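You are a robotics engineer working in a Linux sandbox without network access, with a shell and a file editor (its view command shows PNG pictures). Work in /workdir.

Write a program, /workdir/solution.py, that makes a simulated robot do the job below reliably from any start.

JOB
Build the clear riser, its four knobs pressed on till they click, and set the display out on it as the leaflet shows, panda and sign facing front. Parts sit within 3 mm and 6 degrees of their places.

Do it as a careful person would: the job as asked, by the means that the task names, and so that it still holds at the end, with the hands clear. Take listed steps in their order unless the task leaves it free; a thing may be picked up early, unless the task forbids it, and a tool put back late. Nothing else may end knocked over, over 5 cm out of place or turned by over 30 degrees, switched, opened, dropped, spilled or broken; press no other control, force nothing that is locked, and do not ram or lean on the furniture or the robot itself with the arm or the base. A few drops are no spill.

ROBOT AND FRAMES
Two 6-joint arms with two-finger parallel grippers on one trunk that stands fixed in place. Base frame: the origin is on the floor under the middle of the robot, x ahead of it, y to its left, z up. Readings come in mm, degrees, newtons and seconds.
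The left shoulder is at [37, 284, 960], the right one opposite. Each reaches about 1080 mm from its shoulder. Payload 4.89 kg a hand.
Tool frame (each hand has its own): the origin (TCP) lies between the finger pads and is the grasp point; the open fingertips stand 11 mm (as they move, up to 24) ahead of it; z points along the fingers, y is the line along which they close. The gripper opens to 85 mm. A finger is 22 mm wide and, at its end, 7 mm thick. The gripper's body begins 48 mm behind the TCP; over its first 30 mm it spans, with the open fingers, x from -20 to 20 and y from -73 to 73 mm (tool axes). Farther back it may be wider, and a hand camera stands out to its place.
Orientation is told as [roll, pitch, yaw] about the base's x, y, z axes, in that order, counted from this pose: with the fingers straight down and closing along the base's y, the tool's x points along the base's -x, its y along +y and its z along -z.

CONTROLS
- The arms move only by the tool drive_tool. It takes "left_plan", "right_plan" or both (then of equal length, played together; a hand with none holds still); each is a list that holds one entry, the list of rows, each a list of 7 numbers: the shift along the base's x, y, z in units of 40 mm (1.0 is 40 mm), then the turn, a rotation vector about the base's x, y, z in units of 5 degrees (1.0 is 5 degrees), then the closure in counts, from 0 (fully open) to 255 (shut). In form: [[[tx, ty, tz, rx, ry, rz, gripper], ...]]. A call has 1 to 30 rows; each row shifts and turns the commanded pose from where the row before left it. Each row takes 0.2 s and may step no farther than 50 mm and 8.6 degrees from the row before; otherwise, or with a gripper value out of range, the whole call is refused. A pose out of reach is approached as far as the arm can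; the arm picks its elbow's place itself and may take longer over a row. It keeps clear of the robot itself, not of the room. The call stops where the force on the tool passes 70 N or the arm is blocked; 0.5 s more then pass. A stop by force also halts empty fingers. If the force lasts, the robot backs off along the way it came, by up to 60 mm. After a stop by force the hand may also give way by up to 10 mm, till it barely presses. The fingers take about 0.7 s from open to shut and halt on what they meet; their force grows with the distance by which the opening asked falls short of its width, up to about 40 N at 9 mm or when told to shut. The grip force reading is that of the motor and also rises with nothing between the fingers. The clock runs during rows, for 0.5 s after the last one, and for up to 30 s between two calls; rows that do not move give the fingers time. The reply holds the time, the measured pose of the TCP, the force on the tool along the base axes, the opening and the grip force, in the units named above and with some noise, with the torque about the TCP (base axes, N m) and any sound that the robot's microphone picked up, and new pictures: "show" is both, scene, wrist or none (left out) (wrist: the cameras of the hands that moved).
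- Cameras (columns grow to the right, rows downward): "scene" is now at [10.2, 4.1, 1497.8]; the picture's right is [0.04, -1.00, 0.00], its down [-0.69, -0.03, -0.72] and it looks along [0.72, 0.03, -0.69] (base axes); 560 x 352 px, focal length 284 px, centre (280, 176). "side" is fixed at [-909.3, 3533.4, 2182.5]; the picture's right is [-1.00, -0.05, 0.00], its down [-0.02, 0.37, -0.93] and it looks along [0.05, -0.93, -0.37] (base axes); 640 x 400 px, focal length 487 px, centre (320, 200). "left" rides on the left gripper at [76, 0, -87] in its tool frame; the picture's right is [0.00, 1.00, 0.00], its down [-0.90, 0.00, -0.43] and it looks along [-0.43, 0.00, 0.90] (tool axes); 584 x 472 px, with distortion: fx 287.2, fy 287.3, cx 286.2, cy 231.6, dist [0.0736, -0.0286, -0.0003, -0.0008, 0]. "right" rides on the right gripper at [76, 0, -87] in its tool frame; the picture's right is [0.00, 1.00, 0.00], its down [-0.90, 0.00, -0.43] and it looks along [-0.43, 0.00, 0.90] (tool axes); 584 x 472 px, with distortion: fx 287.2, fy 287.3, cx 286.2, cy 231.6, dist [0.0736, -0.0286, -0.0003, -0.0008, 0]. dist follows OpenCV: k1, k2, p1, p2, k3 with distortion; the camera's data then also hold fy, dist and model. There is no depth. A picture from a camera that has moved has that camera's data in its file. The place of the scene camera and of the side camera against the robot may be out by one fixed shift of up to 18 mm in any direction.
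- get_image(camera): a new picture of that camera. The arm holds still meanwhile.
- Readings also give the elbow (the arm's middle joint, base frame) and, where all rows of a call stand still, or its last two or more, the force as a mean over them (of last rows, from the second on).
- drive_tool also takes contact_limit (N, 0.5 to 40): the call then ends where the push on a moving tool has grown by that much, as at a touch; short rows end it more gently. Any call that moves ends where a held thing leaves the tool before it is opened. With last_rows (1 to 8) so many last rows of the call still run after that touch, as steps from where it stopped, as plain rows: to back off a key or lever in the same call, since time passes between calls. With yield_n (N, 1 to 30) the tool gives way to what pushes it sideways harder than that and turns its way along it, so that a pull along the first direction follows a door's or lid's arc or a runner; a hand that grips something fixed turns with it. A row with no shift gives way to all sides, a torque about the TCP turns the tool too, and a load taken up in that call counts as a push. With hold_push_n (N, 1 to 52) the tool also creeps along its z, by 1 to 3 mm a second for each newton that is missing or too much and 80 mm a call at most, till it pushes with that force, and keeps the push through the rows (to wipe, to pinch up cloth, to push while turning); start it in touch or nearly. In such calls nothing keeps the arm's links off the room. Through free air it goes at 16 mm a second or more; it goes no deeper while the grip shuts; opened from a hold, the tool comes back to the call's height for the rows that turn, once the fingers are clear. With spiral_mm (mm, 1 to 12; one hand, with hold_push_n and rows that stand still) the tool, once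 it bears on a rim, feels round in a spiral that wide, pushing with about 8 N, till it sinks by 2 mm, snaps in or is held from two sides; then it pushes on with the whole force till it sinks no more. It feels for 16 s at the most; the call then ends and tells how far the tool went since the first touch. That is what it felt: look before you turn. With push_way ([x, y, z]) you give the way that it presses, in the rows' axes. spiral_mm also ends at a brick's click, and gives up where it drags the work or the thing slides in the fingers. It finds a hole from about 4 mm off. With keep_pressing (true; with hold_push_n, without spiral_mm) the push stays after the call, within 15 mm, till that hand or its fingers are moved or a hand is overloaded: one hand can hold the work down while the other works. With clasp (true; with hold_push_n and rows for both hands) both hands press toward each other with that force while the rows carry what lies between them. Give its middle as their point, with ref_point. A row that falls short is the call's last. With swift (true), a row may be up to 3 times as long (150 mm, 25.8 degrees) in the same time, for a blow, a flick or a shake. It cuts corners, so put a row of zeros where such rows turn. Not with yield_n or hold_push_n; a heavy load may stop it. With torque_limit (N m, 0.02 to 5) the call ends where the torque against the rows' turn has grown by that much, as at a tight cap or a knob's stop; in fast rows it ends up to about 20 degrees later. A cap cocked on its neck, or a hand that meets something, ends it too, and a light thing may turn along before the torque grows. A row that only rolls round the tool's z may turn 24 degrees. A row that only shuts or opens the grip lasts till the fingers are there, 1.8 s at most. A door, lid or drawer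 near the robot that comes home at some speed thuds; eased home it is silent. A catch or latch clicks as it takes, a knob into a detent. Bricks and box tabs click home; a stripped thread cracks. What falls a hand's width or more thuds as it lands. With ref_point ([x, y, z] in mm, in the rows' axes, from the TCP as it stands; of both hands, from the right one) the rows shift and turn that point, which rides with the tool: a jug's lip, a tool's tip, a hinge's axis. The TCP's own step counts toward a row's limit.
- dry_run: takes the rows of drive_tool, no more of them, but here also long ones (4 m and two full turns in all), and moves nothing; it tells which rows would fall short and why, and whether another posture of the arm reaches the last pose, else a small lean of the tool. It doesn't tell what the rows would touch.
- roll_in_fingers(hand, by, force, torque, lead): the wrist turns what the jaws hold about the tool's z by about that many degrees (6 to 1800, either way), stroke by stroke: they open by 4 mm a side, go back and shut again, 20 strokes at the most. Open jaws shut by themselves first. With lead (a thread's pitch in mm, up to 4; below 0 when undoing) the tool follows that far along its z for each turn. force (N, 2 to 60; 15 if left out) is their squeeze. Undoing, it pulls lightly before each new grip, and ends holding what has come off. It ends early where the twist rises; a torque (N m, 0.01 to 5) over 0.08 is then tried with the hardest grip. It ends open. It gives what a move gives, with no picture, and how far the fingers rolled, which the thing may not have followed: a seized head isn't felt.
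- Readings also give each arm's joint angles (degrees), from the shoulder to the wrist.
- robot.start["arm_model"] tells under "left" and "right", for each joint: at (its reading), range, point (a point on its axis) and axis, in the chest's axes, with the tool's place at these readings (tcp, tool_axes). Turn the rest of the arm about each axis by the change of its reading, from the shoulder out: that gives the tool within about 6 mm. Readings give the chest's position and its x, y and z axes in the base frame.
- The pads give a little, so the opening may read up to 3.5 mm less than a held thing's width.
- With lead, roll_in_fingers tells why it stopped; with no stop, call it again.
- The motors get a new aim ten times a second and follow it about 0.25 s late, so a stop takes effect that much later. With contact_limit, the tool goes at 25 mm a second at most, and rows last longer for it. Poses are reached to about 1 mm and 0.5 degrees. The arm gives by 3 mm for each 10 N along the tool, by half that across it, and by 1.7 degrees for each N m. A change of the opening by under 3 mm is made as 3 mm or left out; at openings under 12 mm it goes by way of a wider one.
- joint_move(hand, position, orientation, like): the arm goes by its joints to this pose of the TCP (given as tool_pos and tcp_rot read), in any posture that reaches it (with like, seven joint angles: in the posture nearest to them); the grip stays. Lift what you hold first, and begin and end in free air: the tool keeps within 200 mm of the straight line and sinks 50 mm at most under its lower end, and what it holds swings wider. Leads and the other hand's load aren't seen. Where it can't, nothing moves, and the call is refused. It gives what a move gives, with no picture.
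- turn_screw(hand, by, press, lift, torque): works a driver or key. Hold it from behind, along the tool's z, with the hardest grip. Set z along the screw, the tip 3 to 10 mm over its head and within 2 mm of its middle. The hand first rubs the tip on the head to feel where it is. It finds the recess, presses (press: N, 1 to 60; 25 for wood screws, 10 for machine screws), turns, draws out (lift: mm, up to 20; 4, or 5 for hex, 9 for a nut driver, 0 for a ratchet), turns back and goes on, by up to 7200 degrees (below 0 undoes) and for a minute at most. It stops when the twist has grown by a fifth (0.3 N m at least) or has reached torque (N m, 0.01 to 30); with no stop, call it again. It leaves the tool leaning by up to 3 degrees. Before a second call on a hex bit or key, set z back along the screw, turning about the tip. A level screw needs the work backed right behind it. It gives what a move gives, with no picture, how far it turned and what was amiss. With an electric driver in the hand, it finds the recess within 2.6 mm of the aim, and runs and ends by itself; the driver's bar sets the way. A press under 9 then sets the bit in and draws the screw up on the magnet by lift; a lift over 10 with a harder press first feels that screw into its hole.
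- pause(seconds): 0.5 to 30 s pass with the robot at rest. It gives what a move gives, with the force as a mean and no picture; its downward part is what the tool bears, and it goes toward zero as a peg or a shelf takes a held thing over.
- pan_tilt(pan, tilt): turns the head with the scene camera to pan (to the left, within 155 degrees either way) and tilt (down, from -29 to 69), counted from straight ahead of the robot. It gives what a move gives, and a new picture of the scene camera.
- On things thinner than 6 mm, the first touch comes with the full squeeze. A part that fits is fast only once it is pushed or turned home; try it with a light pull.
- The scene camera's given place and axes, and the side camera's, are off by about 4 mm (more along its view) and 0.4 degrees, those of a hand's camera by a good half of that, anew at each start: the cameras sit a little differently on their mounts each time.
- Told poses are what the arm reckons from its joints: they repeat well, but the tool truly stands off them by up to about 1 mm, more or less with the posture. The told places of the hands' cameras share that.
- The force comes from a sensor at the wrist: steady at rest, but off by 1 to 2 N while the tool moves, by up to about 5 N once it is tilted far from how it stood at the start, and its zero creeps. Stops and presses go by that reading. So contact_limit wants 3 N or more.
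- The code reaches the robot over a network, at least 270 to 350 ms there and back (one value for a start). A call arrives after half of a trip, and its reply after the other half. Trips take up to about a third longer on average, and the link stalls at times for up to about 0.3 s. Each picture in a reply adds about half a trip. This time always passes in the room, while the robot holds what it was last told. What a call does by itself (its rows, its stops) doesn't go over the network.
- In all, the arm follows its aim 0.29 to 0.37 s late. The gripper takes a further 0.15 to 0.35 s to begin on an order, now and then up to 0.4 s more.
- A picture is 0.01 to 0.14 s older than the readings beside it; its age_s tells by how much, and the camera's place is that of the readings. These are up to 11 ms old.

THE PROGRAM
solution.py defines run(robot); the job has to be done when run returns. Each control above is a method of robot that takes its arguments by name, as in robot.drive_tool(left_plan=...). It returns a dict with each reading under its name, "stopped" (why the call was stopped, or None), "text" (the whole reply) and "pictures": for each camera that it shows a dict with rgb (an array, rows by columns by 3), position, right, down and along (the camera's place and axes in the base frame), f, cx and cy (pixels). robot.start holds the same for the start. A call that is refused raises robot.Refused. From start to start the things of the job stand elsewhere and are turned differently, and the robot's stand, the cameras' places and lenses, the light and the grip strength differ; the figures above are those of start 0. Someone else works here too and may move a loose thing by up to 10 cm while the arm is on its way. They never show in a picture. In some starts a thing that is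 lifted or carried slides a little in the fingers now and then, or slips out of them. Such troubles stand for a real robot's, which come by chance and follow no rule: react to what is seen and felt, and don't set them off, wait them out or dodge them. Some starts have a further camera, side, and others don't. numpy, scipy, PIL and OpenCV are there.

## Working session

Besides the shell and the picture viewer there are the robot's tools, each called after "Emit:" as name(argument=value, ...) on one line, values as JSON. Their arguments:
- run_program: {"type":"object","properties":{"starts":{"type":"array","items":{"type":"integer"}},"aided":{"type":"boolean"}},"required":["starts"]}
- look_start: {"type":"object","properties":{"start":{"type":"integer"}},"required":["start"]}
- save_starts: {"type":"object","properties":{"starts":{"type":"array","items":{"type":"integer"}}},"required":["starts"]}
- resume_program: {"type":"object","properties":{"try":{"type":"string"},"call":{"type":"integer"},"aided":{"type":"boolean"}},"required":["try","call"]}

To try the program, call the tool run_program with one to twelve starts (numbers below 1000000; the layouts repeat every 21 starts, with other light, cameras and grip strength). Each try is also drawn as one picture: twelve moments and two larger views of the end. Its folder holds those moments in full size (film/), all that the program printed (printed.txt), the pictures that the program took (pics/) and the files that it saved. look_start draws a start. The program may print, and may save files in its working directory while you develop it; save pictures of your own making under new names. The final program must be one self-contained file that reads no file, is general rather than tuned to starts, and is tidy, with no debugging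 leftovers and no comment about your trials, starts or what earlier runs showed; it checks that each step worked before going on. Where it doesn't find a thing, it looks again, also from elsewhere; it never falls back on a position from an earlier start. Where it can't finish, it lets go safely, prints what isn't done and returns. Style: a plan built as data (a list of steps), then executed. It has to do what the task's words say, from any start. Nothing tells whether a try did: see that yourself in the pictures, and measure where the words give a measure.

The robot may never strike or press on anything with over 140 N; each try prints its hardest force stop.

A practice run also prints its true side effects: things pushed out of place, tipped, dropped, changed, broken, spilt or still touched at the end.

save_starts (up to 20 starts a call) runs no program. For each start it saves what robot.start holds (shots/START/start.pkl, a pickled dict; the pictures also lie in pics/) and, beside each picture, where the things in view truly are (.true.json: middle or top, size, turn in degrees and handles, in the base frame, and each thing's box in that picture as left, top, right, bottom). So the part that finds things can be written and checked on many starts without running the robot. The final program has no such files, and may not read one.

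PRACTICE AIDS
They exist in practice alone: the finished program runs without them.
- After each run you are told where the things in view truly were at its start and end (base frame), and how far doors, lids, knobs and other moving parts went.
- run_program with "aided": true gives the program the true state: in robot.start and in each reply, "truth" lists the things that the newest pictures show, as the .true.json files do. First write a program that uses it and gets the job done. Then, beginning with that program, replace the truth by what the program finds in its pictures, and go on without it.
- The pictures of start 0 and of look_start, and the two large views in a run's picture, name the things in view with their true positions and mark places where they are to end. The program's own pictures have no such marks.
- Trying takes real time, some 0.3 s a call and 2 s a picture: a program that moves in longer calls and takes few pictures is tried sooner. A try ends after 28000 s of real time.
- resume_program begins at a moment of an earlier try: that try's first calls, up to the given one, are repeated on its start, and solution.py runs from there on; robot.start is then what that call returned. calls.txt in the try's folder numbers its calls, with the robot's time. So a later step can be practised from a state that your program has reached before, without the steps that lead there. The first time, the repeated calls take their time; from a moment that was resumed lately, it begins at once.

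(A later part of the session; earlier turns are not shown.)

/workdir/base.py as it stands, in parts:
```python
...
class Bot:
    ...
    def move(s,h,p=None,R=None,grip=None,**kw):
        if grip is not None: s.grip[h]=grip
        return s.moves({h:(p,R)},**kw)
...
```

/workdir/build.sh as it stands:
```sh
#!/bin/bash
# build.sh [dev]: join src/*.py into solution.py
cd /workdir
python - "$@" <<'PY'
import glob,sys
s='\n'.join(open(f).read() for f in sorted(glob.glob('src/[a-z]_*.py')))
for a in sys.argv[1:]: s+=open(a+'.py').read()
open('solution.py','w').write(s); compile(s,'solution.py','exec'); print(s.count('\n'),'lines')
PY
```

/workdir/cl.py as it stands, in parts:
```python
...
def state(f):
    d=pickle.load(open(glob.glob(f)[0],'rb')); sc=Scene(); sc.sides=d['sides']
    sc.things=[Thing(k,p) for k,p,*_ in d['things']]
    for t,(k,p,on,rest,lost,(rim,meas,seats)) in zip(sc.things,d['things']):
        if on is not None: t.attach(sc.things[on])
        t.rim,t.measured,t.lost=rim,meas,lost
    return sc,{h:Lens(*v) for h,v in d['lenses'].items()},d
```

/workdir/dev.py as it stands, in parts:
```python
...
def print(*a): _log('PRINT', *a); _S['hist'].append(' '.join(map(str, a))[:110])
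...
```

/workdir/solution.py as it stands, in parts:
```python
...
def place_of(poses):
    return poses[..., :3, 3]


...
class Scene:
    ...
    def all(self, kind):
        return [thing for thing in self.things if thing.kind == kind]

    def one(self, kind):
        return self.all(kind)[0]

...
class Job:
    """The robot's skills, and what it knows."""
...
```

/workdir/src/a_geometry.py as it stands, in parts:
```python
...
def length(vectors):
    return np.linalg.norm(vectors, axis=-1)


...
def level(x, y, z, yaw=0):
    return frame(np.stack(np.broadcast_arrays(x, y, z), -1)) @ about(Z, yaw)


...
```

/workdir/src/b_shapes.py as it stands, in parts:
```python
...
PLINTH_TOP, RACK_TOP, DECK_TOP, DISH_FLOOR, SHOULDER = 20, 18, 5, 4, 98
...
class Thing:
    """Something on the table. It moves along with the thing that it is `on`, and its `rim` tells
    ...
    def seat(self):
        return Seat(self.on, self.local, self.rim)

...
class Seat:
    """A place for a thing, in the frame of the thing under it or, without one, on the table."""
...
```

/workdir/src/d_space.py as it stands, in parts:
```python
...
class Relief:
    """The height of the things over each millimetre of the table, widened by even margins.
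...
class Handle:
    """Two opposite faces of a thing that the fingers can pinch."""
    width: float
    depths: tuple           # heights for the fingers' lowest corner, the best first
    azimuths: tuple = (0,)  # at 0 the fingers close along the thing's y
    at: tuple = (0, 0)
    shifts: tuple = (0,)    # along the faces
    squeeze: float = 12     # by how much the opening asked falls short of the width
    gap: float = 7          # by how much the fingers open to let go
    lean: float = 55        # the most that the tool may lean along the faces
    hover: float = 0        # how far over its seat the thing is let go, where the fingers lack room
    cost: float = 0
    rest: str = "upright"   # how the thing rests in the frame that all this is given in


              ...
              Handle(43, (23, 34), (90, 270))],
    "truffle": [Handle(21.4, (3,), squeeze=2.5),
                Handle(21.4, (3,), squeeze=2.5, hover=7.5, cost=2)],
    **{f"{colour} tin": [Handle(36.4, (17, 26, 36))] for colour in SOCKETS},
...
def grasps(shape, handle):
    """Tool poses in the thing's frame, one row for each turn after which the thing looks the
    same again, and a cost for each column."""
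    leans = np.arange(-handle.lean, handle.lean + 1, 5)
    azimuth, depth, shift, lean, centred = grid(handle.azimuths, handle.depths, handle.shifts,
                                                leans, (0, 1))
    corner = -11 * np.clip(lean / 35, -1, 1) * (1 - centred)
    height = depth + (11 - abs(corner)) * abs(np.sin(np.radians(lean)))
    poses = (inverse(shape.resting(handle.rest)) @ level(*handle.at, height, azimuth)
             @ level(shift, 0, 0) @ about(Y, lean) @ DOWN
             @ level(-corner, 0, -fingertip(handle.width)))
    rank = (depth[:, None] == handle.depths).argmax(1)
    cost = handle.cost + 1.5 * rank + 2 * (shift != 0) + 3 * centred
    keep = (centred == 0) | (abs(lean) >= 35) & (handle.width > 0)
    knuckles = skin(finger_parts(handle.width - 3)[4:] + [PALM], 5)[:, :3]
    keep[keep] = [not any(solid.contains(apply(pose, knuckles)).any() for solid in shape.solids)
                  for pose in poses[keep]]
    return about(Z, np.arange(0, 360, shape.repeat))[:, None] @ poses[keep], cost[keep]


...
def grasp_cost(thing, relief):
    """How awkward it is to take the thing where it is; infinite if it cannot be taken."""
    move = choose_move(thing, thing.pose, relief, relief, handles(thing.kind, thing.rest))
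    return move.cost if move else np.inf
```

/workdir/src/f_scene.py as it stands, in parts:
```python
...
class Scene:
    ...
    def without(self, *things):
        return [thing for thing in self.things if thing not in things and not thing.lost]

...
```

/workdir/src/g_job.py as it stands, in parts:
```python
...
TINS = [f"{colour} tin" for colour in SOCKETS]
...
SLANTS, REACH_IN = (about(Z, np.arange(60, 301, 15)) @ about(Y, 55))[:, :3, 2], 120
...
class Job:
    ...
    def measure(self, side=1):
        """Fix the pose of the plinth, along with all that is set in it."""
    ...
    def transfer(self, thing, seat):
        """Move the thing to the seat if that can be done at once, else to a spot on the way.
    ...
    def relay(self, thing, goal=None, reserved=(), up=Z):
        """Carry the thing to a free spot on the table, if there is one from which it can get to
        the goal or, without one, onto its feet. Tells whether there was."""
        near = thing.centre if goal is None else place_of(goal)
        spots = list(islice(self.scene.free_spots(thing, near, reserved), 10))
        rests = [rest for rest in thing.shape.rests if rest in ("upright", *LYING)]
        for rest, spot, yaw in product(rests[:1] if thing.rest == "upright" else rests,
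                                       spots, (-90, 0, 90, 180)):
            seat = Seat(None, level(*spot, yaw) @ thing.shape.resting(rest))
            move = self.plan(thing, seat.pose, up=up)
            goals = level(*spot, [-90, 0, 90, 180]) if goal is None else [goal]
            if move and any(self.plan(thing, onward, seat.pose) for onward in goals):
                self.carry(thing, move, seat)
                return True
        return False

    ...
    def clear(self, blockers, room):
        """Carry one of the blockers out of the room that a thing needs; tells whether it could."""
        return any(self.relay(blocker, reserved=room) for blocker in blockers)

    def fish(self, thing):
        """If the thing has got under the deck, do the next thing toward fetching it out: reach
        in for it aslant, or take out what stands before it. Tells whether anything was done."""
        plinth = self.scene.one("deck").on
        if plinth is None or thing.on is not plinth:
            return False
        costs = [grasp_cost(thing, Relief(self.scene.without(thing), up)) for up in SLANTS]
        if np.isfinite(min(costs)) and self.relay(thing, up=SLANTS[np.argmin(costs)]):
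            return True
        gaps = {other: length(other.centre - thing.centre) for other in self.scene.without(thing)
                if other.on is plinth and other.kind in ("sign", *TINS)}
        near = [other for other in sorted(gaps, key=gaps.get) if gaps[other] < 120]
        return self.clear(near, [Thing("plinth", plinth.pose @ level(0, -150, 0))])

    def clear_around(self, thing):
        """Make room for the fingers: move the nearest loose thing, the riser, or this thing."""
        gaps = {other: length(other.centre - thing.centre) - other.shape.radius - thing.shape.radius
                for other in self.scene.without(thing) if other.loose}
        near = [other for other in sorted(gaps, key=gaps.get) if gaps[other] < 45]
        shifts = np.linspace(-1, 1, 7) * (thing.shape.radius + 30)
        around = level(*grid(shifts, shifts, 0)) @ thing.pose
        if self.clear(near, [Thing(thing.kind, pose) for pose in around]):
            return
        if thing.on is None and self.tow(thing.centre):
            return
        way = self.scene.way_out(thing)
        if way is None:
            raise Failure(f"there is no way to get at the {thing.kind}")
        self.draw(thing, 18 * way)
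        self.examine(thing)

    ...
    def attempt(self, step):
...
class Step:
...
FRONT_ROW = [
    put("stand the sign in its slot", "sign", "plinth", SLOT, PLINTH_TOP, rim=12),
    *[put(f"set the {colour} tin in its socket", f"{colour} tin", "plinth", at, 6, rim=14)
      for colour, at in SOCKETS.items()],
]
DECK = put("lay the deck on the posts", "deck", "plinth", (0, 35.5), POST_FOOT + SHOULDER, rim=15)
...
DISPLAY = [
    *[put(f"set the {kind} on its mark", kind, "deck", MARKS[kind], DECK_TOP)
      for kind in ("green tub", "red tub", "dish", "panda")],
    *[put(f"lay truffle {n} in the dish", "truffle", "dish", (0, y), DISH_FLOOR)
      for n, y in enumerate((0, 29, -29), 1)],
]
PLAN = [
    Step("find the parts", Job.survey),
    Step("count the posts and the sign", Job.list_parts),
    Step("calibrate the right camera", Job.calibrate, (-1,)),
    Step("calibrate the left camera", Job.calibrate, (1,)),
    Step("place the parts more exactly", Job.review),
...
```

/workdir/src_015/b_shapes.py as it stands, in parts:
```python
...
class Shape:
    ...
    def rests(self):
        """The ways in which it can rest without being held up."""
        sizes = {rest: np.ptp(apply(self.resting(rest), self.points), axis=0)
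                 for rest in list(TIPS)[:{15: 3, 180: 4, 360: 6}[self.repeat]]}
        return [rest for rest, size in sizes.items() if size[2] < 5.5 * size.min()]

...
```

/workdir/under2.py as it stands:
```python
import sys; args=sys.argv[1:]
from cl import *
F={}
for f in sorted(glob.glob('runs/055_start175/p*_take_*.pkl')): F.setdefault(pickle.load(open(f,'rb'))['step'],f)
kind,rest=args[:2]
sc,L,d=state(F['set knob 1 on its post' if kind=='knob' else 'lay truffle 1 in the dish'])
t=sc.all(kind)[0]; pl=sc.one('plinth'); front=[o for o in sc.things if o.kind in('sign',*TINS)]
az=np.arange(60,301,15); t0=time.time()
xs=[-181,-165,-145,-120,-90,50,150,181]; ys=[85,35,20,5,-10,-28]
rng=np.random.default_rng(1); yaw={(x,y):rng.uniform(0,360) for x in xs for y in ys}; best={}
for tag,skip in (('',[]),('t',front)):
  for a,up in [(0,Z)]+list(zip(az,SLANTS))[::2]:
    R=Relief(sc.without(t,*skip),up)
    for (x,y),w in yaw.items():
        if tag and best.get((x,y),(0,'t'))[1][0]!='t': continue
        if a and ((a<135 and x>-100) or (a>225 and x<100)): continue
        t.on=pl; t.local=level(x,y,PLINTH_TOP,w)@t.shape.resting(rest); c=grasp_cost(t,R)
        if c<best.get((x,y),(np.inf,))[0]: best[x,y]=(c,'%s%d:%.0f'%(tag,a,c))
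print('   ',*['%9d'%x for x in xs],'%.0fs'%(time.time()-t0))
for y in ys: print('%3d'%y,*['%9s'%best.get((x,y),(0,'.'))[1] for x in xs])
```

```bash
cd /workdir && cp -r src src_061 && python - <<'E'
import re
p='src/d_space.py'; s=open(p).read()
s=s.replace('''    hover: float = 0        # how far over''','''    behind: float = 11      # how far the leaning fingers' corner may stay behind the spot
    hover: float = 0        # how far over''')
s=s.replace('''    "truffle": [Handle(21.4, (3,), squeeze=2.5),
                Handle(21.4, (3,), squeeze=2.5, hover=7.5, cost=2)],''','''    "truffle": [Handle(21.4, (3,), squeeze=2.5, behind=4),
                Handle(21.4, (3,), squeeze=2.5, behind=4, hover=7.5, cost=2)],''')
s=s.replace('''    corner = -11 * np.clip(lean / 35, -1, 1) * (1 - centred)
''','''    corner = (handle.behind * centred - 11) * np.clip(lean / 35, -1, 1)
''')
open(p,'w').write(s)
E
diff src/d_space.py src_061/d_space.py; ./build.sh dev && time python under2.py truffle upright; cp solution_054.py solution.py; ls runs | tail -12; grep -n "truffle" runs/060_start175/log.txt | head -60
```

```text
148d147
<     behind: float = 11      # how far the leaning fingers' corner may stay behind the spot
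168,169c167,168
<     "truffle": [Handle(21.4, (3,), squeeze=2.5, behind=4),
<                 Handle(21.4, (3,), squeeze=2.5, behind=4, hover=7.5, cost=2)],
---
>     "truffle": [Handle(21.4, (3,), squeeze=2.5),
>                 Handle(21.4, (3,), squeeze=2.5, hover=7.5, cost=2)],
210c209
<     corner = (handle.behind * centred - 11) * np.clip(lean / 35, -1, 1)
---
>     corner = -11 * np.clip(lean / 35, -1, 1) * (1 - centred)
2335 lines
         -181      -165      -145      -120       -90        50       150       181 36s
 85      60:7         .         .         .         .         .         .     270:5
 35      60:9     90:16         .         .         .         .         .     240:7
 20    150:12   t180:19         .         .   t150:16   t150:16   t210:16    210:14
  5      60:9    150:22    120:15   t210:14   t150:12   t150:12    240:14     270:8
-10     120:6    120:11     60:29    t180:9    t150:9    t150:9    300:17     240:6
-28      90:4     60:20    t120:8    t120:5    t150:4    t150:6    t150:8     270:5
054_start176
054_start177
054_start178
054_start179
055_start175
056_start175
057_start175
058_start175
059_start175
060_start175
061_start175
fake166
43: 624.2 STEP hide truffle call 30
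44: 624.2   plan truffle upright [ 943.  -276.2  740. ] -> [805.3 -26.7 760. ] R c0.3 w21 o36 | lean 0 roll 1 spare 31 | lean 0 roll 4 spare 82 0.4s
48: 635.7   confirm truffle True n 50 share 0.76 like 0.78 [ 943.1 -276.6  740. ] 0.0 err [ 0.1  0.4 -0.3] yaw -0.0 tilt 0.0/0
61: 659.9   confirm truffle True n 64 share 0.84 like 0.66 [806.  -27.4 760. ] 14.6 err [-0.   0.6 -0.3] yaw -0.0 tilt 0.0/0
101: 729.5   discover truffle True lying 0 like 0.70 [796.1 -28.4 770.8] 7.8 err [-0.2  0.9  0.8] yaw 0.0 tilt 90.0/0 0.4s
110: 751.1   identify truffle True upright [806.  -27.5 760. ] -0.0 err [-0.   0.5 -0.3] yaw -0.0 tilt 0.0/0 3.1s
443:1495.9 STEP lay truffle 1 in the dish call 339
465:1566.7   plan truffle upright [806.3 -27.6 760. ] -> [650. -20. 740.] R c29.3 w21 o28 | lean 55 roll -133 spare 156 | lean 55 roll -72 spare 165 0.5s
475:1610.8 PRINT lay truffle 1 in the dish: the fingers did not close on the truffle as they should; trying again
483:1627.5   discover truffle True lying 0 like 0.63 [797.7 -30.9 770.8] 26.3 err [-0.6  0.4  0.8] yaw 0.0 tilt 90.0/0 0.4s
492:1649.1   identify truffle True upright [807.  -26.8 760. ] 0.0 err [-0.   0.2 -0.3] yaw -0.0 tilt 0.0/0 3.0s
493:1649.1   plan truffle upright [807.  -26.8 760. ] -> [650. -20. 740.] R c22.3 w21 o28 | lean 55 roll -133 spare 155 | lean 55 roll -72 spare 165 0.5s
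503:1694.2 PRINT lay truffle 1 in the dish: the fingers did not close on the truffle as they should; trying again
511:1710.8   discover truffle True lying 0 like 0.64 [797.5 -24.1 770.8] -16.0 err [-0.2  0.2  0.8] yaw -0.0 tilt 90.0/0 0.4s
520:1732.4   identify truffle True upright [807.  -26.8 760. ] 0.0 err [-0.   0.2 -0.3] yaw -0.0 tilt 0.0/0 3.1s
521:1732.4   plan truffle upright [807.  -26.8 760. ] -> [650. -20. 740.] R c25.0 w21 o28 | lean 55 roll -133 spare 155 | lean 55 roll -72 spare 165 0.5s
530:1777.1 PRINT lay truffle 1 in the dish: the fingers did not close on the truffle as they should; trying again
538:1793.8   discover truffle True lying 0 like 0.61 [797.1 -26.  770.8] -2.0 err [-0.2  0.6  0.8] yaw 0.0 tilt 90.0/0 0.4s
547:1815.4   identify truffle True upright [807.  -26.6 760. ] 0.0 err [-0.   0.4 -0.3] yaw -0.0 tilt 0.0/0 3.2s
548:1815.4   plan truffle upright [807.  -26.6 760. ] -> [650. -20. 740.] R c24.9 w21 o28 | lean 55 roll -133 spare 155 | lean 55 roll -72 spare 165 0.5s
558:1861.6 PRINT lay truffle 1 in the dish: the fingers did not close on the truffle as they should; trying again
566:1878.2   discover truffle True lying 0 like 0.61 [796.8 -29.5 770.8] 7.1 err [-0.5  0.8  0.8] yaw 0.0 tilt 90.0/0 0.4s
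575:1899.8   identify truffle True upright [806.9 -28.7 760. ] 0.0 err [-0.1  0.3 -0.3] yaw -0.0 tilt 0.0/0 3.2s
576:1899.8   plan truffle upright [806.9 -28.7 760. ] -> [650. -20. 740.] R c33.1 w21 o28 | lean 55 roll -133 spare 156 | lean 55 roll -72 spare 165 0.5s
585:1945.4 PRINT lay truffle 1 in the dish: the fingers did not close on the truffle as they should; trying again
593:1962.0   discover truffle True lying 0 like 0.63 [797.4 -32.6 770.8] 25.4 err [-0.8  0.5  0.8] yaw 0.0 tilt 90.0/0 0.4s
602:1983.6   identify truffle True upright [806.9 -29.  760. ] 0.0 err [-0.1  0.  -0.3] yaw -0.0 tilt 0.0/0 3.2s
603:1983.6   plan truffle upright [806.9 -29.  760. ] -> [650. -20. 740.] R c31.3 w21 o28 | lean 55 roll -133 spare 156 | lean 55 roll -72 spare 165 0.5s
613:2031.3 PRINT lay truffle 1 in the dish: the fingers did not close on the truffle as they should; trying again
621:2047.9   discover truffle True lying 0 like 0.64 [799.1 -30.6 770.8] 24.9 err [-1.1  1.5  0.8] yaw 0.0 tilt 90.0/0 0.4s
630:2069.5   identify truffle True upright [808.6 -27.6 760. ] 0.0 err [-0.4  0.4 -0.3] yaw -0.0 tilt 0.0/0 3.2s
631:2069.5   plan truffle upright [808.6 -27.6 760. ] -> [650. -20. 740.] R c31.0 w21 o28 | lean 55 roll -133 spare 154 | lean 55 roll -72 spare 165 0.5s
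639:2111.7 PRINT lay truffle 1 in the dish: the truffle slipped out of the fingers; trying again
649:2135.1   discover truffle False upright like 0.77 [759.1  22.  808.4] -0.3 err [ 20.1 -52.   62.1] yaw -0.0 tilt 0.1/108 0.3s
663:2160.0   discover truffle False upright like 0.77 [759.1  22.  808.4] -0.3 err [ 20.1 -52.   62.1] yaw -0.0 tilt 0.1/108 0.5s
669:2175.1   discover truffle False upright like 0.77 [759.1  22.  808.4] -0.3 err [ 20.1 -52.   62.1] yaw -0.0 tilt 0.1/108 0.2s
676:2192.7   discover truffle False upright like 0.77 [759.1  22.  808.4] -0.3 err [ 20.1 -52.   62.1] yaw -0.0 tilt 0.1/108 0.2s
683:2210.3   discover truffle False upright like 0.77 [759.1  22.  808.4] -0.3 err [ 20.1 -52.   62.1] yaw -0.0 tilt 0.1/108 0.2s
690:2228.1   discover truffle False upright like 0.77 [759.1  22.  808.4] -0.3 err [ 20.1 -52.   62.1] yaw -0.0 tilt 0.1/108 0.2s
697:2247.4   discover truffle False upright like 0.77 [759.1  22.  808.4] -0.3 err [ 20.1 -52.   62.1] yaw -0.0 tilt 0.1/108 0.2s
704:2265.0   discover truffle False upright like 0.77 [759.1  22.  808.4] -0.3 err [ 20.1 -52.   62.1] yaw -0.0 tilt 0.1/108 0.2s
711:2282.7   discover truffle False upright like 0.77 [759.1  22.  808.4] -0.3 no truth 0.2s
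718:2300.5   discover truffle False upright like 0.77 [759.1  22.  808.4] -0.3 no truth 0.2s
720:2306.1 PRINT Stopped the truffle is nowhere to be seen
722:2306.1 PRINT GRADE BAD tin far y0 t0; BAD tin far y0 t0; BAD tin far y0 t0; BAD knob far y0 t0; BAD knob far y0 t0; BAD knob far y0 t0; truffle unseen; truffle unseen; truffle unseen
real	0m36.085s
user	0m38.534s
sys	0m0.705s
```

```bash
cd /workdir && python - <<'E'
p='src/g_job.py'; s=open(p).read()
old=s[s.index('        costs = [grasp_cost(thing, Relief(self.scene.without(thing), up))'):s.index('    def clear_around')]
new='''        gaps = {other: length(other.centre - thing.centre) for other in self.scene.without(thing)
                if other.on is plinth and other.kind in ("sign", *TINS)}
        near = [other for other in sorted(gaps, key=gaps.get) if gaps[other] < 120]
        room = [Thing("plinth", plinth.pose @ level(0, -150, 0))]
        costs = [grasp_cost(thing, Relief(self.scene.without(thing), up)) for up in SLANTS]
        if min(costs) > 20 and self.clear(near, room):
            return True
        return self.relay(thing, up=SLANTS[np.argmin(costs)]) or self.clear(near, room)

'''
open(p,'w').write(s.replace(old,new))
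E
sed -n 436,470p runs/060_start175/log.txt | cut -c1-200; ls runs/060_start175 | head -5; head -5 runs/060_start175/calls.txt; wc -l runs/060_start175/calls.txt; cat runs/061_start175/printed.txt | head; tail -5 runs/061_start175/log.txt | cut -c1-200; cat dev.py | head -70
```

```text
1486.2   #335 r 2 d [0.7 0.3 0. ] g 144  -> [835.8, -13.7, 970.8] F [0.3, -1.3, -0.6] w 49.2 33.6 
1491.9   #336 r 24 d [ -0.2   0.7 -89.2] g 144 {'contact_limit': 4} -> [835.8, -13.7, 883.8] F [0.1, 0.1, 3.1] w 49.2 32.8 
1494.0   #337 r 4 d [0. 0. 0.] g 87  -> [835.8, -13.8, 882.0] F [0.4, -0.4, 0.9] w 56.4 0.1 
1495.9   #338 r 5 d [ 0.   0.  90.3] g 87  -> [835.4, -13.4, 972.4] F [0.3, -0.1, 0.6] w 56.4 0.1 
1495.9   look p086_check_r 
1495.9   confirm plinth True n 273 share 0.53 like 0.73 [806.4  18.  740. ] -90.5 err [0.3 0.  0. ] yaw 0.5 tilt 0.0/0
1495.9   confirm panda True n 199 share 0.79 like 0.65 [838.9 -10.8 850. ] -90.0 err [-0.1  0.2 -0.5] yaw 1.0 tilt 0.0/0
1495.9 STEP lay truffle 1 in the dish call 339
1495.9   plan blue tin upright [746.2   3.6 746. ] -> [ 770. -270.  740.] R c2.2 w36 o51 | lean 5 roll 23 spare 136 | lean 5 roll 17 spare 220 0.5s
1520.0   #340 r 22 d [-89.6  17.  -77.2] g 101  -> [745.5, 2.8, 895.3] F [0.4, 0.0, 0.4] w 51.6 0.1 
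1520.0   look p087_take_r 
1520.0   confirm plinth True n 708 share 0.74 like 0.67 [805.7  18.4 740. ] -90.5 err [-0.4  0.4  0. ] yaw 0.5 tilt 0.0/0
1521.9   #342 r 2 d [-0.4  1.1  0. ] g 101  -> [745.7, 3.7, 895.2] F [0.4, -0.2, 0.5] w 51.6 0.0 
1527.0   #343 r 21 d [ -0.6   0.2 -99.2] g 101 {'contact_limit': 6} -> [745.2, 3.7, 795.0] F [0.2, -0.5, 0.6] w 51.6 0.0 
1529.2   #344 r 4 d [0. 0. 0.] g 182  -> [745.3, 3.8, 795.1] F [0.6, -0.1, 0.9] w 36.0 32.4 
1536.0   #345 r 29 d [  24.5 -273.7   88.5] g 182  -> [770.6, -269.4, 883.2] F [0.4, 0.0, 0.1] w 36.0 32.9 
1537.3   #346 r 2 d [-0.8 -0.5  0. ] g 182  -> [769.3, -270.3, 883.4] F [0.5, -0.1, -0.4] w 36.0 33.2 
1543.3   #347 r 25 d [  0.5   0.4 -96.3] g 182 {'contact_limit': 4} -> [769.8, -269.7, 789.3] F [0.2, -0.2, 0.9] w 36.0 32.9 stopped in row 25: TOUCH
1545.3   #348 r 4 d [0. 0. 0.] g 126  -> [769.8, -269.7, 789.3] F [-0.1, -0.2, 1.0] w 42.8 0.0 
1547.3   #349 r 5 d [ 0.   0.  60.3] g 126  -> [769.5, -269.8, 849.6] F [0.5, -0.5, -0.4] w 42.8 0.0 
1553.0   #350 r 20 d [20.2 33.9  8.4] g 0  -> [790.4, -236.5, 858.0] F [0.2, -0.2, 0.4] w 85.2 0.0 
1553.0   look p088_examine_r 
1557.5   #352 r 16 d [-50.5  -8.2  -0.8] g 0  -> [739.6, -244.6, 857.4] F [0.6, 0.2, 0.2] w 85.2 0.1 
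1557.5   look p089_examine_r 
1562.1   #354 r 16 d [  0.3 -50.7  -0.2] g 0  -> [739.6, -294.9, 857.2] F [0.3, 0.0, -0.1] w 85.2 0.0 
1562.1   look p090_examine_r 
1566.7   #356 r 16 d [50.1 -9.2  0. ] g 0  -> [790.1, -304.8, 857.5] F [0.1, -0.8, -0.3] w 85.2 0.0 
1566.7   look p091_examine_r 
1566.7   identify blue tin True upright [ 770.1 -269.9  740. ] 0.0 err [ 0.1  0.1 -0.2] yaw -0.0 tilt 0.0/0 0.6s
1566.7   plan truffle upright [806.3 -27.6 760. ] -> [650. -20. 740.] R c29.3 w21 o28 | lean 55 roll -133 spare 156 | lean 55 roll -72 spare 165 0.5s
1589.1   #358 r 20 d [-70.6 356.7   9.6] g 170  -> [719.1, 51.8, 867.0] F [-0.2, -0.7, 0.9] w 28.8 0.0 
1590.4   #359 r 2 d [0.4 0.1 0. ] g 170  -> [720.1, 51.9, 867.1] F [-0.4, -0.7, 0.6] w 28.8 0.0 
1592.1   #360 r 4 d [ -0.6  -0.  -12.3] g 170 {'contact_limit': 6} -> [719.3, 51.9, 854.5] F [-0.2, -0.4, 0.9] w 28.8 0.0 
1598.9   #361 r 30 d [ 67.5 -67.3 -66.4] g 170 {'contact_limit': 6} -> [785.3, -14.0, 788.3] F [-0.5, 0.5, 1.0] w 28.8 0.2 
1600.0   #362 r 1 d [ 2.2 -2.2 -2.2] g 170 {'contact_limit': 6} -> [787.4, -15.9, 786.6] F [-0.3, -0.1, 1.2] w 28.8 0.0 
calls.txt
end.pkl
endtruth.pkl
film
film.png
1 2.5 s drive_tool
2 5.4 s drive_tool
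3 5.7 s get_image
4 8.5 s drive_tool
5 8.8 s get_image
790 runs/060_start175/calls.txt


# ======================= development hook (not part of the final program)
import pickle as _pk, time as _time, traceback as _tb, builtins as _bi, os as _os
np.set_printoptions(precision=1, suppress=True, linewidth=220)
_LOG = open('log.txt', 'w'); _S = dict(n=0, t=0, pic=0, job=None, truth=[], hist=[])
def _log(*a): _bi.print('%6.1f' % _S['t'], *a, file=_LOG, flush=True)
def print(*a): _log('PRINT', *a); _S['hist'].append(' '.join(map(str, a))[:110])
_NAMES = {'sign in holder': 'sign', 'holder': 'rest', 'rack': 'block'}
def _err(thing):
    c = [o for o in _S['truth'] if _NAMES.get(thing.kind, thing.kind).split()[-1] in o['name']]
    if thing.kind != 'rack': c = [o for o in c if 'block' not in o['name'] and ('rest' not in o['name']) == (thing.kind != 'holder')]
    if not c: return 'no truth'
    m = apply(thing.pose, [thing.shape.middle if thing.kind != 'sign in holder' else (0, 0, 36)])[0]
    o = min(c, key=lambda o: length(o['centre'] - m)); r = thing.shape.repeat
    return 'err %s yaw %.1f tilt %.1f/%s' % (m - o['centre'], ((yaw_of(thing.pose) - o['yaw'] + r / 2) % r - r / 2) * (r > 15), tilt_of(thing.pose), o.get('tilt'))
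class _Spy:
    def __init__(s, r): s.r = r; s.start = r.start
    def __getattr__(s, name):
        def call(**kw):
            _S['n'] += 1
            if _S['n'] > _S.get('budget', 1100): raise RuntimeError('call budget')
            rep = getattr(s.r, name)(**kw)
            _S['t'] = rep.get('t', _S['t'])
            if name == 'get_image': _S['truth'] = rep.get('truth') or []
            elif name == 'drive_tool':
                h = 'left' if 'left_plan' in kw else 'right'; rows = np.array(kw[h + '_plan'][0])
                extra = [l for l in rep['text'].split('\n') if not l.startswith(('t:', 'left', 'right', 'chest', 'head'))]
                _log('  #%d' % _S['n'], h[0], len(rows), 'd', rows[:, :3].sum(0) * 40, 'g', int(rows[0, 6]), {k: v for k, v in kw.items() if 'plan' not in k and k != 'push_way'} or '',
                     '->', rep[h + '_tool_pos'], 'F', rep[h + '_contact_force'], 'w', rep[h + '_grip_width'], rep[h + '_grasp_force'], ' | '.join(extra).replace('the force on the tool changed by as much as was asked; the commanded pose now lies on the row\'s line, as far along as the tool got', 'TOUCH').replace(' (left hand)', '').replace(' (right hand)', '')[:300])
            return rep
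        return call
def _wrap(cls, name, after=None, before=None):
    f = getattr(cls, name)
    def g(*a, **k):
        t0 = _time.process_time()
        if before: before(*a, **k)
        r = f(*a, **k)
        if after: after(r, _time.process_time() - t0, *a, **k)
        return r
    setattr(cls, name, g)
def _state():
    j = _S['job']
    return [(t.kind, t.pose, j.scene.things.index(t.on) if t.on else None, t.rest, t.lost, (t.rim, t.measured, [(_ix(s.base), s.place, s.rim) for s in t.seats])) for t in j.scene.things]
def _ix(t): return _S['job'].scene.things.index(t) if t else None
def _looked(v, dt, hand):
    import sys
    _S['pic'] += 1; j = _S['job']; fr = sys._getframe(2); tag = fr.f_code.co_name
    while tag in ('view_from', 'look_around', 'glance') or '<' in tag: fr = fr.f_back; tag = fr.f_code.co_name
    name = 'p%03d_%s_%s' % (_S['pic'], tag, hand.name[0]); _log('  look', name, ('held ' + _err(hand.held)) if hand.held else '')
    p = dict(v.picture); p['rgb'] = cv2.imencode('.png', p['rgb'])[1]
    _pk.dump(dict(picture=p, tool=hand.tool, opening=hand.opening, error=hand.lens.error, grey=hand.lens.grey, truth=_S['truth'], things=_state(), step=_S.get('step'), call=_S['n'],
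                  sides=j.scene.sides if j.scene else None, held=j.scene.things.index(hand.held) if hand.held else None, grasp=hand.grasp, asked=hand.asked,
                  lenses={h.name[0]: (h.lens.error, h.lens.grey) for h in j.hands.values()}, placed={k: j.scene.things.index(t) for k, t in j.placed.items()},
                  handle=hand.handle and vars(hand.handle), clicked=[_ix(t) for t in j.clicked]), open(name + '.pkl', 'wb'))
_wrap(Hand, 'look', _looked)
_wrap(Matcher, 'likeness', lambda r, dt, m, *a: _S.update(like=r))
_wrap(Scene, 'sharpen', lambda r, dt, *a: _S.setdefault('fits', []).append(r))
_wrap(Scene, 'confirm', lambda r, dt, s, t, v: _log('  confirm', t.kind, r, 'n %d share %.2f like %.2f' % (*max(_S['fits'], key=lambda f: f[0]), _S.get('like', 0)), place_of(t.pose), '%.1f' % yaw_of(t.pose), _err(t)), lambda *a: _S.update(fits=[]))
_wrap(Scene, 'identify', lambda r, dt, s, t, *a: _log('  identify', t.kind, r, t.rest, place_of(t.pose), '%.1f' % yaw_of(t.pose), _err(t), '%.1fs' % dt))
_wrap(Scene, 'discover', lambda r, dt, s, t, *a, **k: _log('  discover', t.kind, r, t.rest, 'like %.2f' % _S.get('like', 0), place_of(t.pose), '%.1f' % yaw_of(t.pose), _err(t) if len(a) > 1 else '', '%.1fs' % dt))
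_refine = refine
def refine(things, views, others, spread, *a):
    p0 = things[0].pose; r = _refine(things, views, others, spread, *a)
    if spread[2]: _log('  refine', things[0].kind, 'n %d share %.2f' % r, 'change', place_of(things[0].pose) - place_of(p0), Rotation.from_matrix(things[0].pose[:3, :3] @ p0[:3, :3].T).as_rotvec(degrees=True), _err(things[0]))
    return r
def _planned(m, dt, j, t, goal, start=None, up=None):
    f = lambda T: 'lean %.0f roll %.0f spare %.0f' % (tilt_of(T @ DOWN), posture(m.side, T)[1], posture(m.side, T)[0])
    m and start is None and _log("  plan", t.kind, t.rest, place_of(t.pose), '->', place_of(goal), '%s c%.1f w%.0f o%.0f | %s | %s' % ('LR'[m.side < 0], m.cost, m.handle.width, m.opening, f(t.pose @ m.grasp), f(goal @ m.spin @ m.grasp)) if m else None, '%.1fs' % dt)
_wrap(Job, 'plan', _planned)tail: cannot open 'runs/061_start175/log.txt' for reading: No such file or directory
```

```bash
cd /workdir && python rs.py 060_start175 86
```

```text
2336 lines
resume at call 339 set the panda on its mark
```

Emit:
resume_program(try="060_start175", call=339, aided=true)

```text
start 175: the program ran to its end; ended at 1014 s after 22 calls; force stops 0; side effects: none; picture: runs/062_start175/film.png
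truly, at the start (base frame, mm): riser plinth middle [865.0, -21.0, 756.0], turned -91.0 degrees; riser post middle [902.0, 451.0, 801.0], turned -87.0 degrees; riser post middle [904.0, 403.0, 801.0], turned -87.0 degrees; riser post middle [907.0, 355.0, 801.0], turned -87.0 degrees; riser post middle [909.0, 307.0, 801.0], turned -87.0 degrees; clear riser deck middle [678.0, 46.0, 755.0], turned -94.0 degrees; small cocoa tub middle [788.0, -397.0, 784.0], turned -48.0 degrees; small cocoa tub middle [656.0, -419.0, 784.0], turned -171.0 degrees; panda ornament middle [871.0, -351.0, 780.0], turned 104.0 degrees; oblong sweet dish middle [1058.0, -297.0, 750.0], turned 175.0 degrees; foil truffle middle [943.0, -277.0, 750.0], turned -143.0 degrees; foil truffle middle [1013.0, -386.0, 750.0], turned -180.0 degrees; foil truffle middle [912.0, -417.0, 750.0], turned -93.0 degrees; roast sample tin middle [694.0, 343.0, 771.0], turned 82.0 degrees; roast sample tin middle [696.0, 276.0, 771.0], turned -31.0 degrees; roast sample tin middle [807.0, 493.0, 771.0], turned -12.0 degrees
truly, at the end (base frame, mm): riser plinth middle [806.0, 18.0, 756.0], turned -91.0 degrees; riser post middle [802.0, -145.0, 803.0], turned -121.0 degrees; riser post middle [805.0, 181.0, 803.0], turned -134.0 degrees; riser post middle [878.0, -145.0, 803.0], turned -151.0 degrees; riser post middle [881.0, 181.0, 803.0], turned -90.0 degrees; clear riser deck middle [623.0, 45.0, 755.0], turned -90.0 degrees; small cocoa tub middle [788.0, -397.0, 784.0], turned -48.0 degrees; small cocoa tub middle [656.0, -419.0, 784.0], turned -171.0 degrees; panda ornament middle [871.0, -351.0, 780.0], turned 104.0 degrees; oblong sweet dish middle [1058.0, -297.0, 750.0], turned 175.0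 degrees; foil truffle middle [1013.0, -386.0, 750.0], turned -180.0 degrees; foil truffle middle [912.0, -417.0, 750.0], turned -93.0 degrees; roast sample tin middle [747.0, 144.0, 777.0], turned 66.0 degrees; roast sample tin middle [748.0, 74.0, 777.0], turned -46.0 degrees; roast sample tin middle [770.0, -270.0, 771.0], turned -71.0 degrees; cocoa sign middle [745.0, -90.0, 790.0], turned -90.0 degrees
0 setbacks; ['Stopped there is no way to reach the truffle']
```

```bash
cd /workdir && sed -n 548,556p runs/060_start175/calls.txt
```

```text
548 1486.2 s drive_tool
549 1491.9 s drive_tool
550 1494.0 s drive_tool
551 1495.9 s drive_tool
552 1496.2 s get_image
553 1520.0 s drive_tool
554 1520.3 s get_image
555 1521.9 s drive_tool
556 1527.0 s drive_tool
```

Emit:
resume_program(try="060_start175", call=552, aided=true)

```text
start 175: the program ran to its end; ended at 1606 s after 22 calls; force stops 0; side effects: mo gun was pushed out of place; mo label feed was pushed out of place; picture: runs/063_start175/film.png
truly, at the start (base frame, mm): riser plinth middle [865.0, -21.0, 756.0], turned -91.0 degrees; riser post middle [902.0, 451.0, 801.0], turned -87.0 degrees; riser post middle [904.0, 403.0, 801.0], turned -87.0 degrees; riser post middle [907.0, 355.0, 801.0], turned -87.0 degrees; riser post middle [909.0, 307.0, 801.0], turned -87.0 degrees; clear riser deck middle [678.0, 46.0, 755.0], turned -94.0 degrees; small cocoa tub middle [788.0, -397.0, 784.0], turned -48.0 degrees; small cocoa tub middle [656.0, -419.0, 784.0], turned -171.0 degrees; panda ornament middle [871.0, -351.0, 780.0], turned 104.0 degrees; oblong sweet dish middle [1058.0, -297.0, 750.0], turned 175.0 degrees; foil truffle middle [943.0, -277.0, 750.0],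 turned -143.0 degrees; foil truffle middle [1013.0, -386.0, 750.0], turned -180.0 degrees; foil truffle middle [912.0, -417.0, 750.0], turned -93.0 degrees; roast sample tin middle [694.0, 343.0, 771.0], turned 82.0 degrees; roast sample tin middle [696.0, 276.0, 771.0], turned -31.0 degrees; roast sample tin middle [807.0, 493.0, 771.0], turned -12.0 degrees
truly, at the end (base frame, mm): 
0 setbacks; ['Stopped there is no way to reach the truffle']
```

```bash
cd /workdir && cat runs/063_start175/log.txt | cut -c1-220; cat runs/063_start175/printed.txt | head; cat runs/060_start175/printed.txt | cut -c1-400 | head
```

```text
1494.5 STEP set the panda on its mark call 1
1494.5 STEP lay truffle 1 in the dish call 1
1494.5   plan blue tin upright [746.3   3.7 746. ] -> [ 770. -270.  740.] R c2.2 w36 o51 | lean 5 roll 23 spare 136 | lean 5 roll 17 spare 220 0.6s
1516.5   #2 l 14 d [  31.7 -326.8  125. ] g 255  -> [629.6, 519.9, 1060.2] F [-0.2, 0.4, 0.4] w 0.0 26.6 
1522.3   #3 r 22 d [-90.4  17.2 -84.1] g 101  -> [746.6, 4.5, 894.9] F [0.8, -0.5, 0.0] w 51.6 0.1 
1522.3   look p001_take_r 
1522.3   confirm plinth True n 591 share 0.62 like 0.48 [805.7  18.2 740. ] -90.5 no truth
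1524.3   #5 r 2 d [-1.5 -0.7  0. ] g 101  -> [745.6, 3.7, 895.1] F [0.4, -0.5, 0.0] w 51.6 0.1 
1529.4   #6 r 21 d [ -0.5   0.1 -99.1] g 101 {'contact_limit': 6} -> [745.4, 3.9, 795.0] F [0.4, 0.3, 0.6] w 51.6 0.0 
1531.5   #7 r 4 d [0. 0. 0.] g 182  -> [745.4, 4.0, 795.2] F [0.4, 0.4, 1.0] w 36.0 32.8 
1538.4   #8 r 29 d [  24.5 -274.    88.3] g 182  -> [769.8, -269.5, 883.7] F [0.1, -0.2, 0.1] w 36.0 33.5 
1539.6   #9 r 2 d [ 0.1 -0.5  0. ] g 182  -> [769.6, -270.6, 883.5] F [0.9, 0.0, -0.5] w 36.0 33.2 
1545.6   #10 r 25 d [  0.3   0.6 -96.3] g 182 {'contact_limit': 4} -> [769.7, -270.2, 789.4] F [0.0, -0.5, 0.7] w 36.0 32.5 stopped in row 25: TOUCH
1547.7   #11 r 4 d [0. 0. 0.] g 126  -> [769.7, -270.2, 789.4] F [-0.1, -0.3, 0.4] w 42.8 0.0 
1549.7   #12 r 5 d [ 0.   0.  60.3] g 126  -> [769.9, -270.3, 850.1] F [0.2, -0.2, -0.8] w 42.8 0.1 
1555.5   #13 r 20 d [19.8 34.4  7.9] g 0  -> [789.0, -236.7, 857.8] F [-0.2, 0.2, 0.3] w 84.8 0.1 
1555.5   look p002_examine_r 
1560.2   #15 r 16 d [-49.1  -8.   -0.6] g 0  -> [740.3, -245.5, 857.3] F [0.4, -0.3, 0.2] w 84.8 0.0 
1560.2   look p003_examine_r 
1564.8   #17 r 16 d [ -0.4 -49.8  -0.1] g 0  -> [739.9, -294.4, 856.8] F [0.7, 0.0, -0.2] w 84.8 0.2 
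1564.8   look p004_examine_r 
1569.4   #19 r 16 d [49.8 -9.7  0.4] g 0  -> [789.2, -303.6, 857.5] F [0.0, -0.9, -0.3] w 84.8 0.0 
1569.4   look p005_examine_r 
1569.4   identify blue tin True upright [ 770.  -270.6  740. ] 0.0 no truth 0.9s
1605.1   #21 r 22 d [-159.2 -216.4  202.5] g 0  -> [631.4, -520.0, 1059.2] F [1.2, 0.0, 0.3] w 84.8 0.1 
1605.1 PRINT Stopped there is no way to reach the truffle
1605.1 END cpu 79 calls 21 pics 5
0 setbacks; ['Stopped there is no way to reach the truffle']
7 setbacks; ['Stopped the truffle is nowhere to be seen']
```

View /workdir/runs/063_start175/film.png

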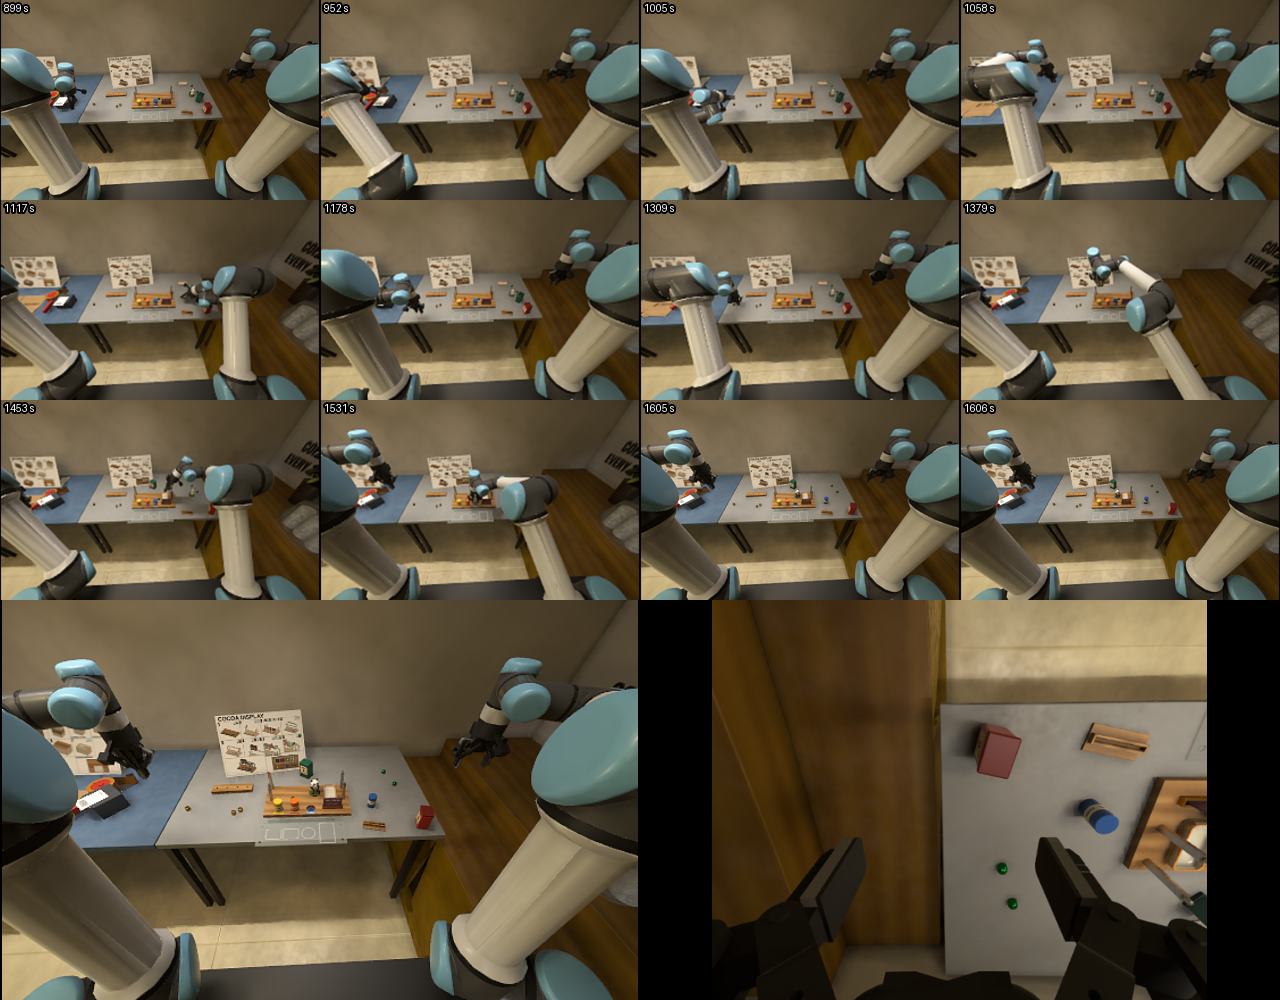

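```bash
cd /workdir && cat mock.py | head -40; cat tv.py | head -20; cat > t85.py <<'E'
from cl import *
sc,L,d=state('runs/060_start175/p091_*.pkl')
j=Job.__new__(Job); j.scene=sc
t=min(sc.all('truffle'),key=lambda t:length(t.centre-sc.one('plinth').centre)); pl=sc.one('plinth')
print(t.local[:3,3],[(o.kind,round(length(o.centre-t.centre))) for o in sc.things if o.on is pl and o.kind in ('sign',*TINS)])
for skip in ([],['sign'],['orange tin'],['orange tin','yellow tin'],['sign','orange tin']):
    print(skip,[round(grasp_cost(t,Relief(sc.without(t,*map(sc.one,skip)),up)),0) for up in SLANTS])
def carry(thing,move,seat): print('carry',thing.kind,move.cost,place_of(seat.pose))
j.carry=carry
room=[Thing("plinth", pl.pose @ level(0, -150, 0))]
for k in ('sign','orange tin'):
    t0=time.time(); print(k,j.clear([sc.one(k)],room),time.time()-t0)
E
./build.sh dev; python t85.py; cp solution_054.py solution.py; grep -n '"sign"' -A3 src/b_shapes.py
```

```text
"""mock.py first last [shuffle]: planning-only run of the whole job on surveyed layouts"""
from tv import *
import io,contextlib
def worlds():
    W={L:(None,ks) for L,(tab,ks) in pickle.load(open('worlds.pkl','rb')).items()}
    for d in sorted(glob.glob('runs/01[5-9]_start*')+glob.glob('runs/02*_start*')):
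        f=glob.glob(d+'/p023_*.pkl')
        if not f: continue
        s=pickle.load(open(f[0],'rb'))
        if not any(t[0]=='sign in holder' for t in s['things']) or 'calib' not in s['step'] and 'slide' not in s['step'] and 'draw' not in s['step']: continue
        W[int(d.split('start')[1])%21]=(s['sides'],[(t[0],t[1]) for t in s['things'][:19]])
    sides=W[1][0]
    return {L:(w[0] if w[0] is not None else sides,w[1]) for L,w in sorted(W.items())}
class H:
    def __init__(s,side): s.side=side; s.held=None; s.tool=frame()
    def go(s,poses,stride=0): s.tool=poses[-1]; s.held.pose=s.tool@inverse(s.grasp)
class Mock(Job):
    def __init__(s,sides,ks,rng):
        s.scene=Scene(); s.scene.sides=sides; s.scene.things=[Thing(k,p) for k,p in ks]; s.placed={}; s.clicked=set(); s.hands={1:H(1),-1:H(-1)}; s.log=[]; s.rng=rng; s.victim=None; s.n=0
    def use(s,side): return s.hands[side]
    def measure(s,*a): return []
    def see(s,*a): pass
    def view_from(s,*a): pass
    def release(s,h): h.held=None
    def take(s,t,m):
        if t is s.victim:
            s.victim=None
            if shove(s.scene,t,s.rng,60,90): s.log.append('moved %s'%t.kind); raise Setback('moved')
        if m.cost>22 or t.kind in ("panda","truffle") and m.cost>12: s.log.append('%s c%.0f'%(t.kind,m.cost))
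        h=s.hands[m.side]; h.held,h.grasp=t,m.grasp
        if t.on and t.on.kind=='sign in holder': t.on.kind='holder'
        t.attach(None); t.rim=0; return h
    def carry(s,t,m,seat):
        h=s.take(t,m); h.held=None; s.n+=1
        if seat.base is None: s.log.append('%s %s>%s'%(t.kind,t.pose[:2,3].round().astype(int),seat.pose[:2,3].round().astype(int)))
        Seat(seat.base,seat.place@m.spin,seat.rim).receive(t)
    def press_knob(s,place):
        k=s.placed['knob',place]; r=Relief(s.scene.without(k))
        if not choose_move(k,k.pose,r,r,[KNOB_TOP]): raise Failure('knob top')
def fits(sc,t,gap):
"""offline helpers"""
import glob,pickle,time,sys
for _f in sorted(glob.glob('/workdir/src/[a-z]_*.py')): exec(compile(open(_f).read(),_f,'exec'))
from mont import mont,br
np.set_printoptions(precision=1,suppress=True,linewidth=190)
def toolof(r,h): return frame(r[h+'_tool_pos'],Rotation.from_euler('xyz',r[h+'_tcp_rot'],degrees=True).as_matrix()@np.diag([-1.,1,-1]))
def load(f,h,lens):
    p,T,r=pickle.load(open(f,'rb'))
    if h+'_tool_pos' in r: v=View(p,lens,toolof(r,h),r[h+'_grip_width'])
    else:
        v=View(p,lens,None,85); v.tool=v.told@inverse(frame((76,0,-87),np.array([[0,1,0],[-.903,0,-.4295],[-.4295,0,.903]]).T))
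    v.truth=T or []; v.hand=h; v.name=f; return v
def survey_views(d,pat='s[012]'):
    L={'left':Lens(),'right':Lens()}; V=[]
    for h in L:
        vs=[load(f,h,L[h]) for f in sorted(glob.glob(f'{d}/{pat}{h[0]}.pkl'))]; L[h].grey=balance(vs); V+=vs
    return V,L
def draw(v,things,g=1.3,k=1,hid=False):
    im=br(v.picture['rgb'][...,::-1],g).copy()
    if hid: m=v.hidden(); im[m&~(cv2.erode(m.astype(np.uint8),np.ones((3,3)))>0)]=(255,0,255)
2336 lines
[46.  1. 20.] [('sign', 91)]
[] [inf, inf, inf, inf, inf, inf, inf, inf, inf, inf, inf, inf, inf, inf, inf, inf, inf]
['sign'] [inf, inf, inf, inf, np.float64(12.0), np.float64(11.0), np.float64(12.0), np.float64(11.0), np.float64(11.0), np.float64(11.0), np.float64(12.0), np.float64(11.0), np.float64(12.0), inf, inf, inf, inf]
['orange tin'] [inf, inf, inf, inf, inf, inf, inf, inf, inf, inf, inf, inf, inf, inf, inf, inf, inf]
['orange tin', 'yellow tin'] [inf, inf, inf, inf, inf, inf, inf, inf, inf, inf, inf, inf, inf, inf, inf, inf, inf]
['sign', 'orange tin'] [inf, inf, inf, inf, np.float64(12.0), np.float64(11.0), np.float64(12.0), np.float64(11.0), np.float64(11.0), np.float64(11.0), np.float64(12.0), np.float64(11.0), np.float64(12.0), inf, inf, inf, inf]
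sign False 6.743843078613281
carry orange tin 0.2505427869225682 [650. 310. 740.]
orange tin True 2.1407036781311035
225:    "sign": Shape([slab("purple", 40, 2, 0, 60)],
226-                  rests=("lying 270", "lying 90", "upright", "lying 0")),
227-    "knob": Shape([lathe("brass", [(10, 0), (9.9, 13.5), (9, 16.3), (5.5, 18)]),
228-                   drum("black", 4, -0.1, 0.1, role="print")],
--
241:    [SHAPES["sign"].parts[0].moved(SIGN_IN_HOLDER), *SHAPES["holder"].parts], repeat=180)
242-
243-
244-class Thing:
```

```bash
cd /workdir && grep -n '"post"' -A3 src/b_shapes.py | head -12; grep -n "LYING" src/*.py; python - <<'E'
p='src/g_job.py'; s=open(p).read()
old='''        for rest, spot, yaw in product(rests[:1] if thing.rest == "upright" else rests,
                                       spots, (-90, 0, 90, 180)):
'''
new='''        for rest, spot, yaw in product(rests[:1] if thing.rest == rests[0] == "upright" else rests,
                                       spots, (-90, 0, 90, 180)):
'''
assert old in s
open(p,'w').write(s.replace(old,new))
E
cat > x22.py <<'E'

def _extra(job, robot):
    job.measure()
    sc = job.scene; pl = sc.one('plinth')
    t = min(sc.all('truffle'), key=lambda t: length(t.centre - pl.centre))
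    seat = Seat(pl, level(45, 0, PLINTH_TOP))
    def act(job):
        if t.on is pl: return True
        job.transfer(t, seat); return False
    job.attempt(Step('hide ' + t.kind, act))
    try:
        for step in (DECK, DISPLAY[2], DISPLAY[4], Step("look over", Job.look_over, (FRONT_ROW,)), PLAN[-1]):
            job.attempt(step)
    except Failure as f: print('Stopped', f)
    return True
E
./build.sh dev; python t85.py | tail -4; python rs.py 055_start175 98 x22
```

```text
221:    "post": Shape([drum("gleam", 3.6, 0, 13), drum("gleam", 7.5, 13, SHOULDER),
222-                   drum("gleam", 7.5, SHOULDER - 0.1, SHOULDER + 0.1, role="print"),
223-                   lathe("gleam", [(3.8, SHOULDER), (3.8, 112), (2.6, 113.3)])], 15,
224-                  ("lying 0", "propped")),
src/b_shapes.py:88:LYING = list(RESTS)[3:]
src/b_shapes.py:207:    return Shape(parts, rests=("upright", *LYING))
src/g_job.py:360:        rests = [rest for rest in thing.shape.rests if rest in ("upright", *LYING)]
2336 lines
['sign', 'orange tin'] [inf, inf, inf, inf, np.float64(12.0), np.float64(11.0), np.float64(12.0), np.float64(11.0), np.float64(11.0), np.float64(11.0), np.float64(12.0), np.float64(11.0), np.float64(12.0), inf, inf, inf, inf]
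sign False 23.296584129333496
carry orange tin 0.2505427869225682 [650. 310. 740.]
orange tin True 1.912801742553711
2336 lines
resume at call 781 lay the deck on the posts
```

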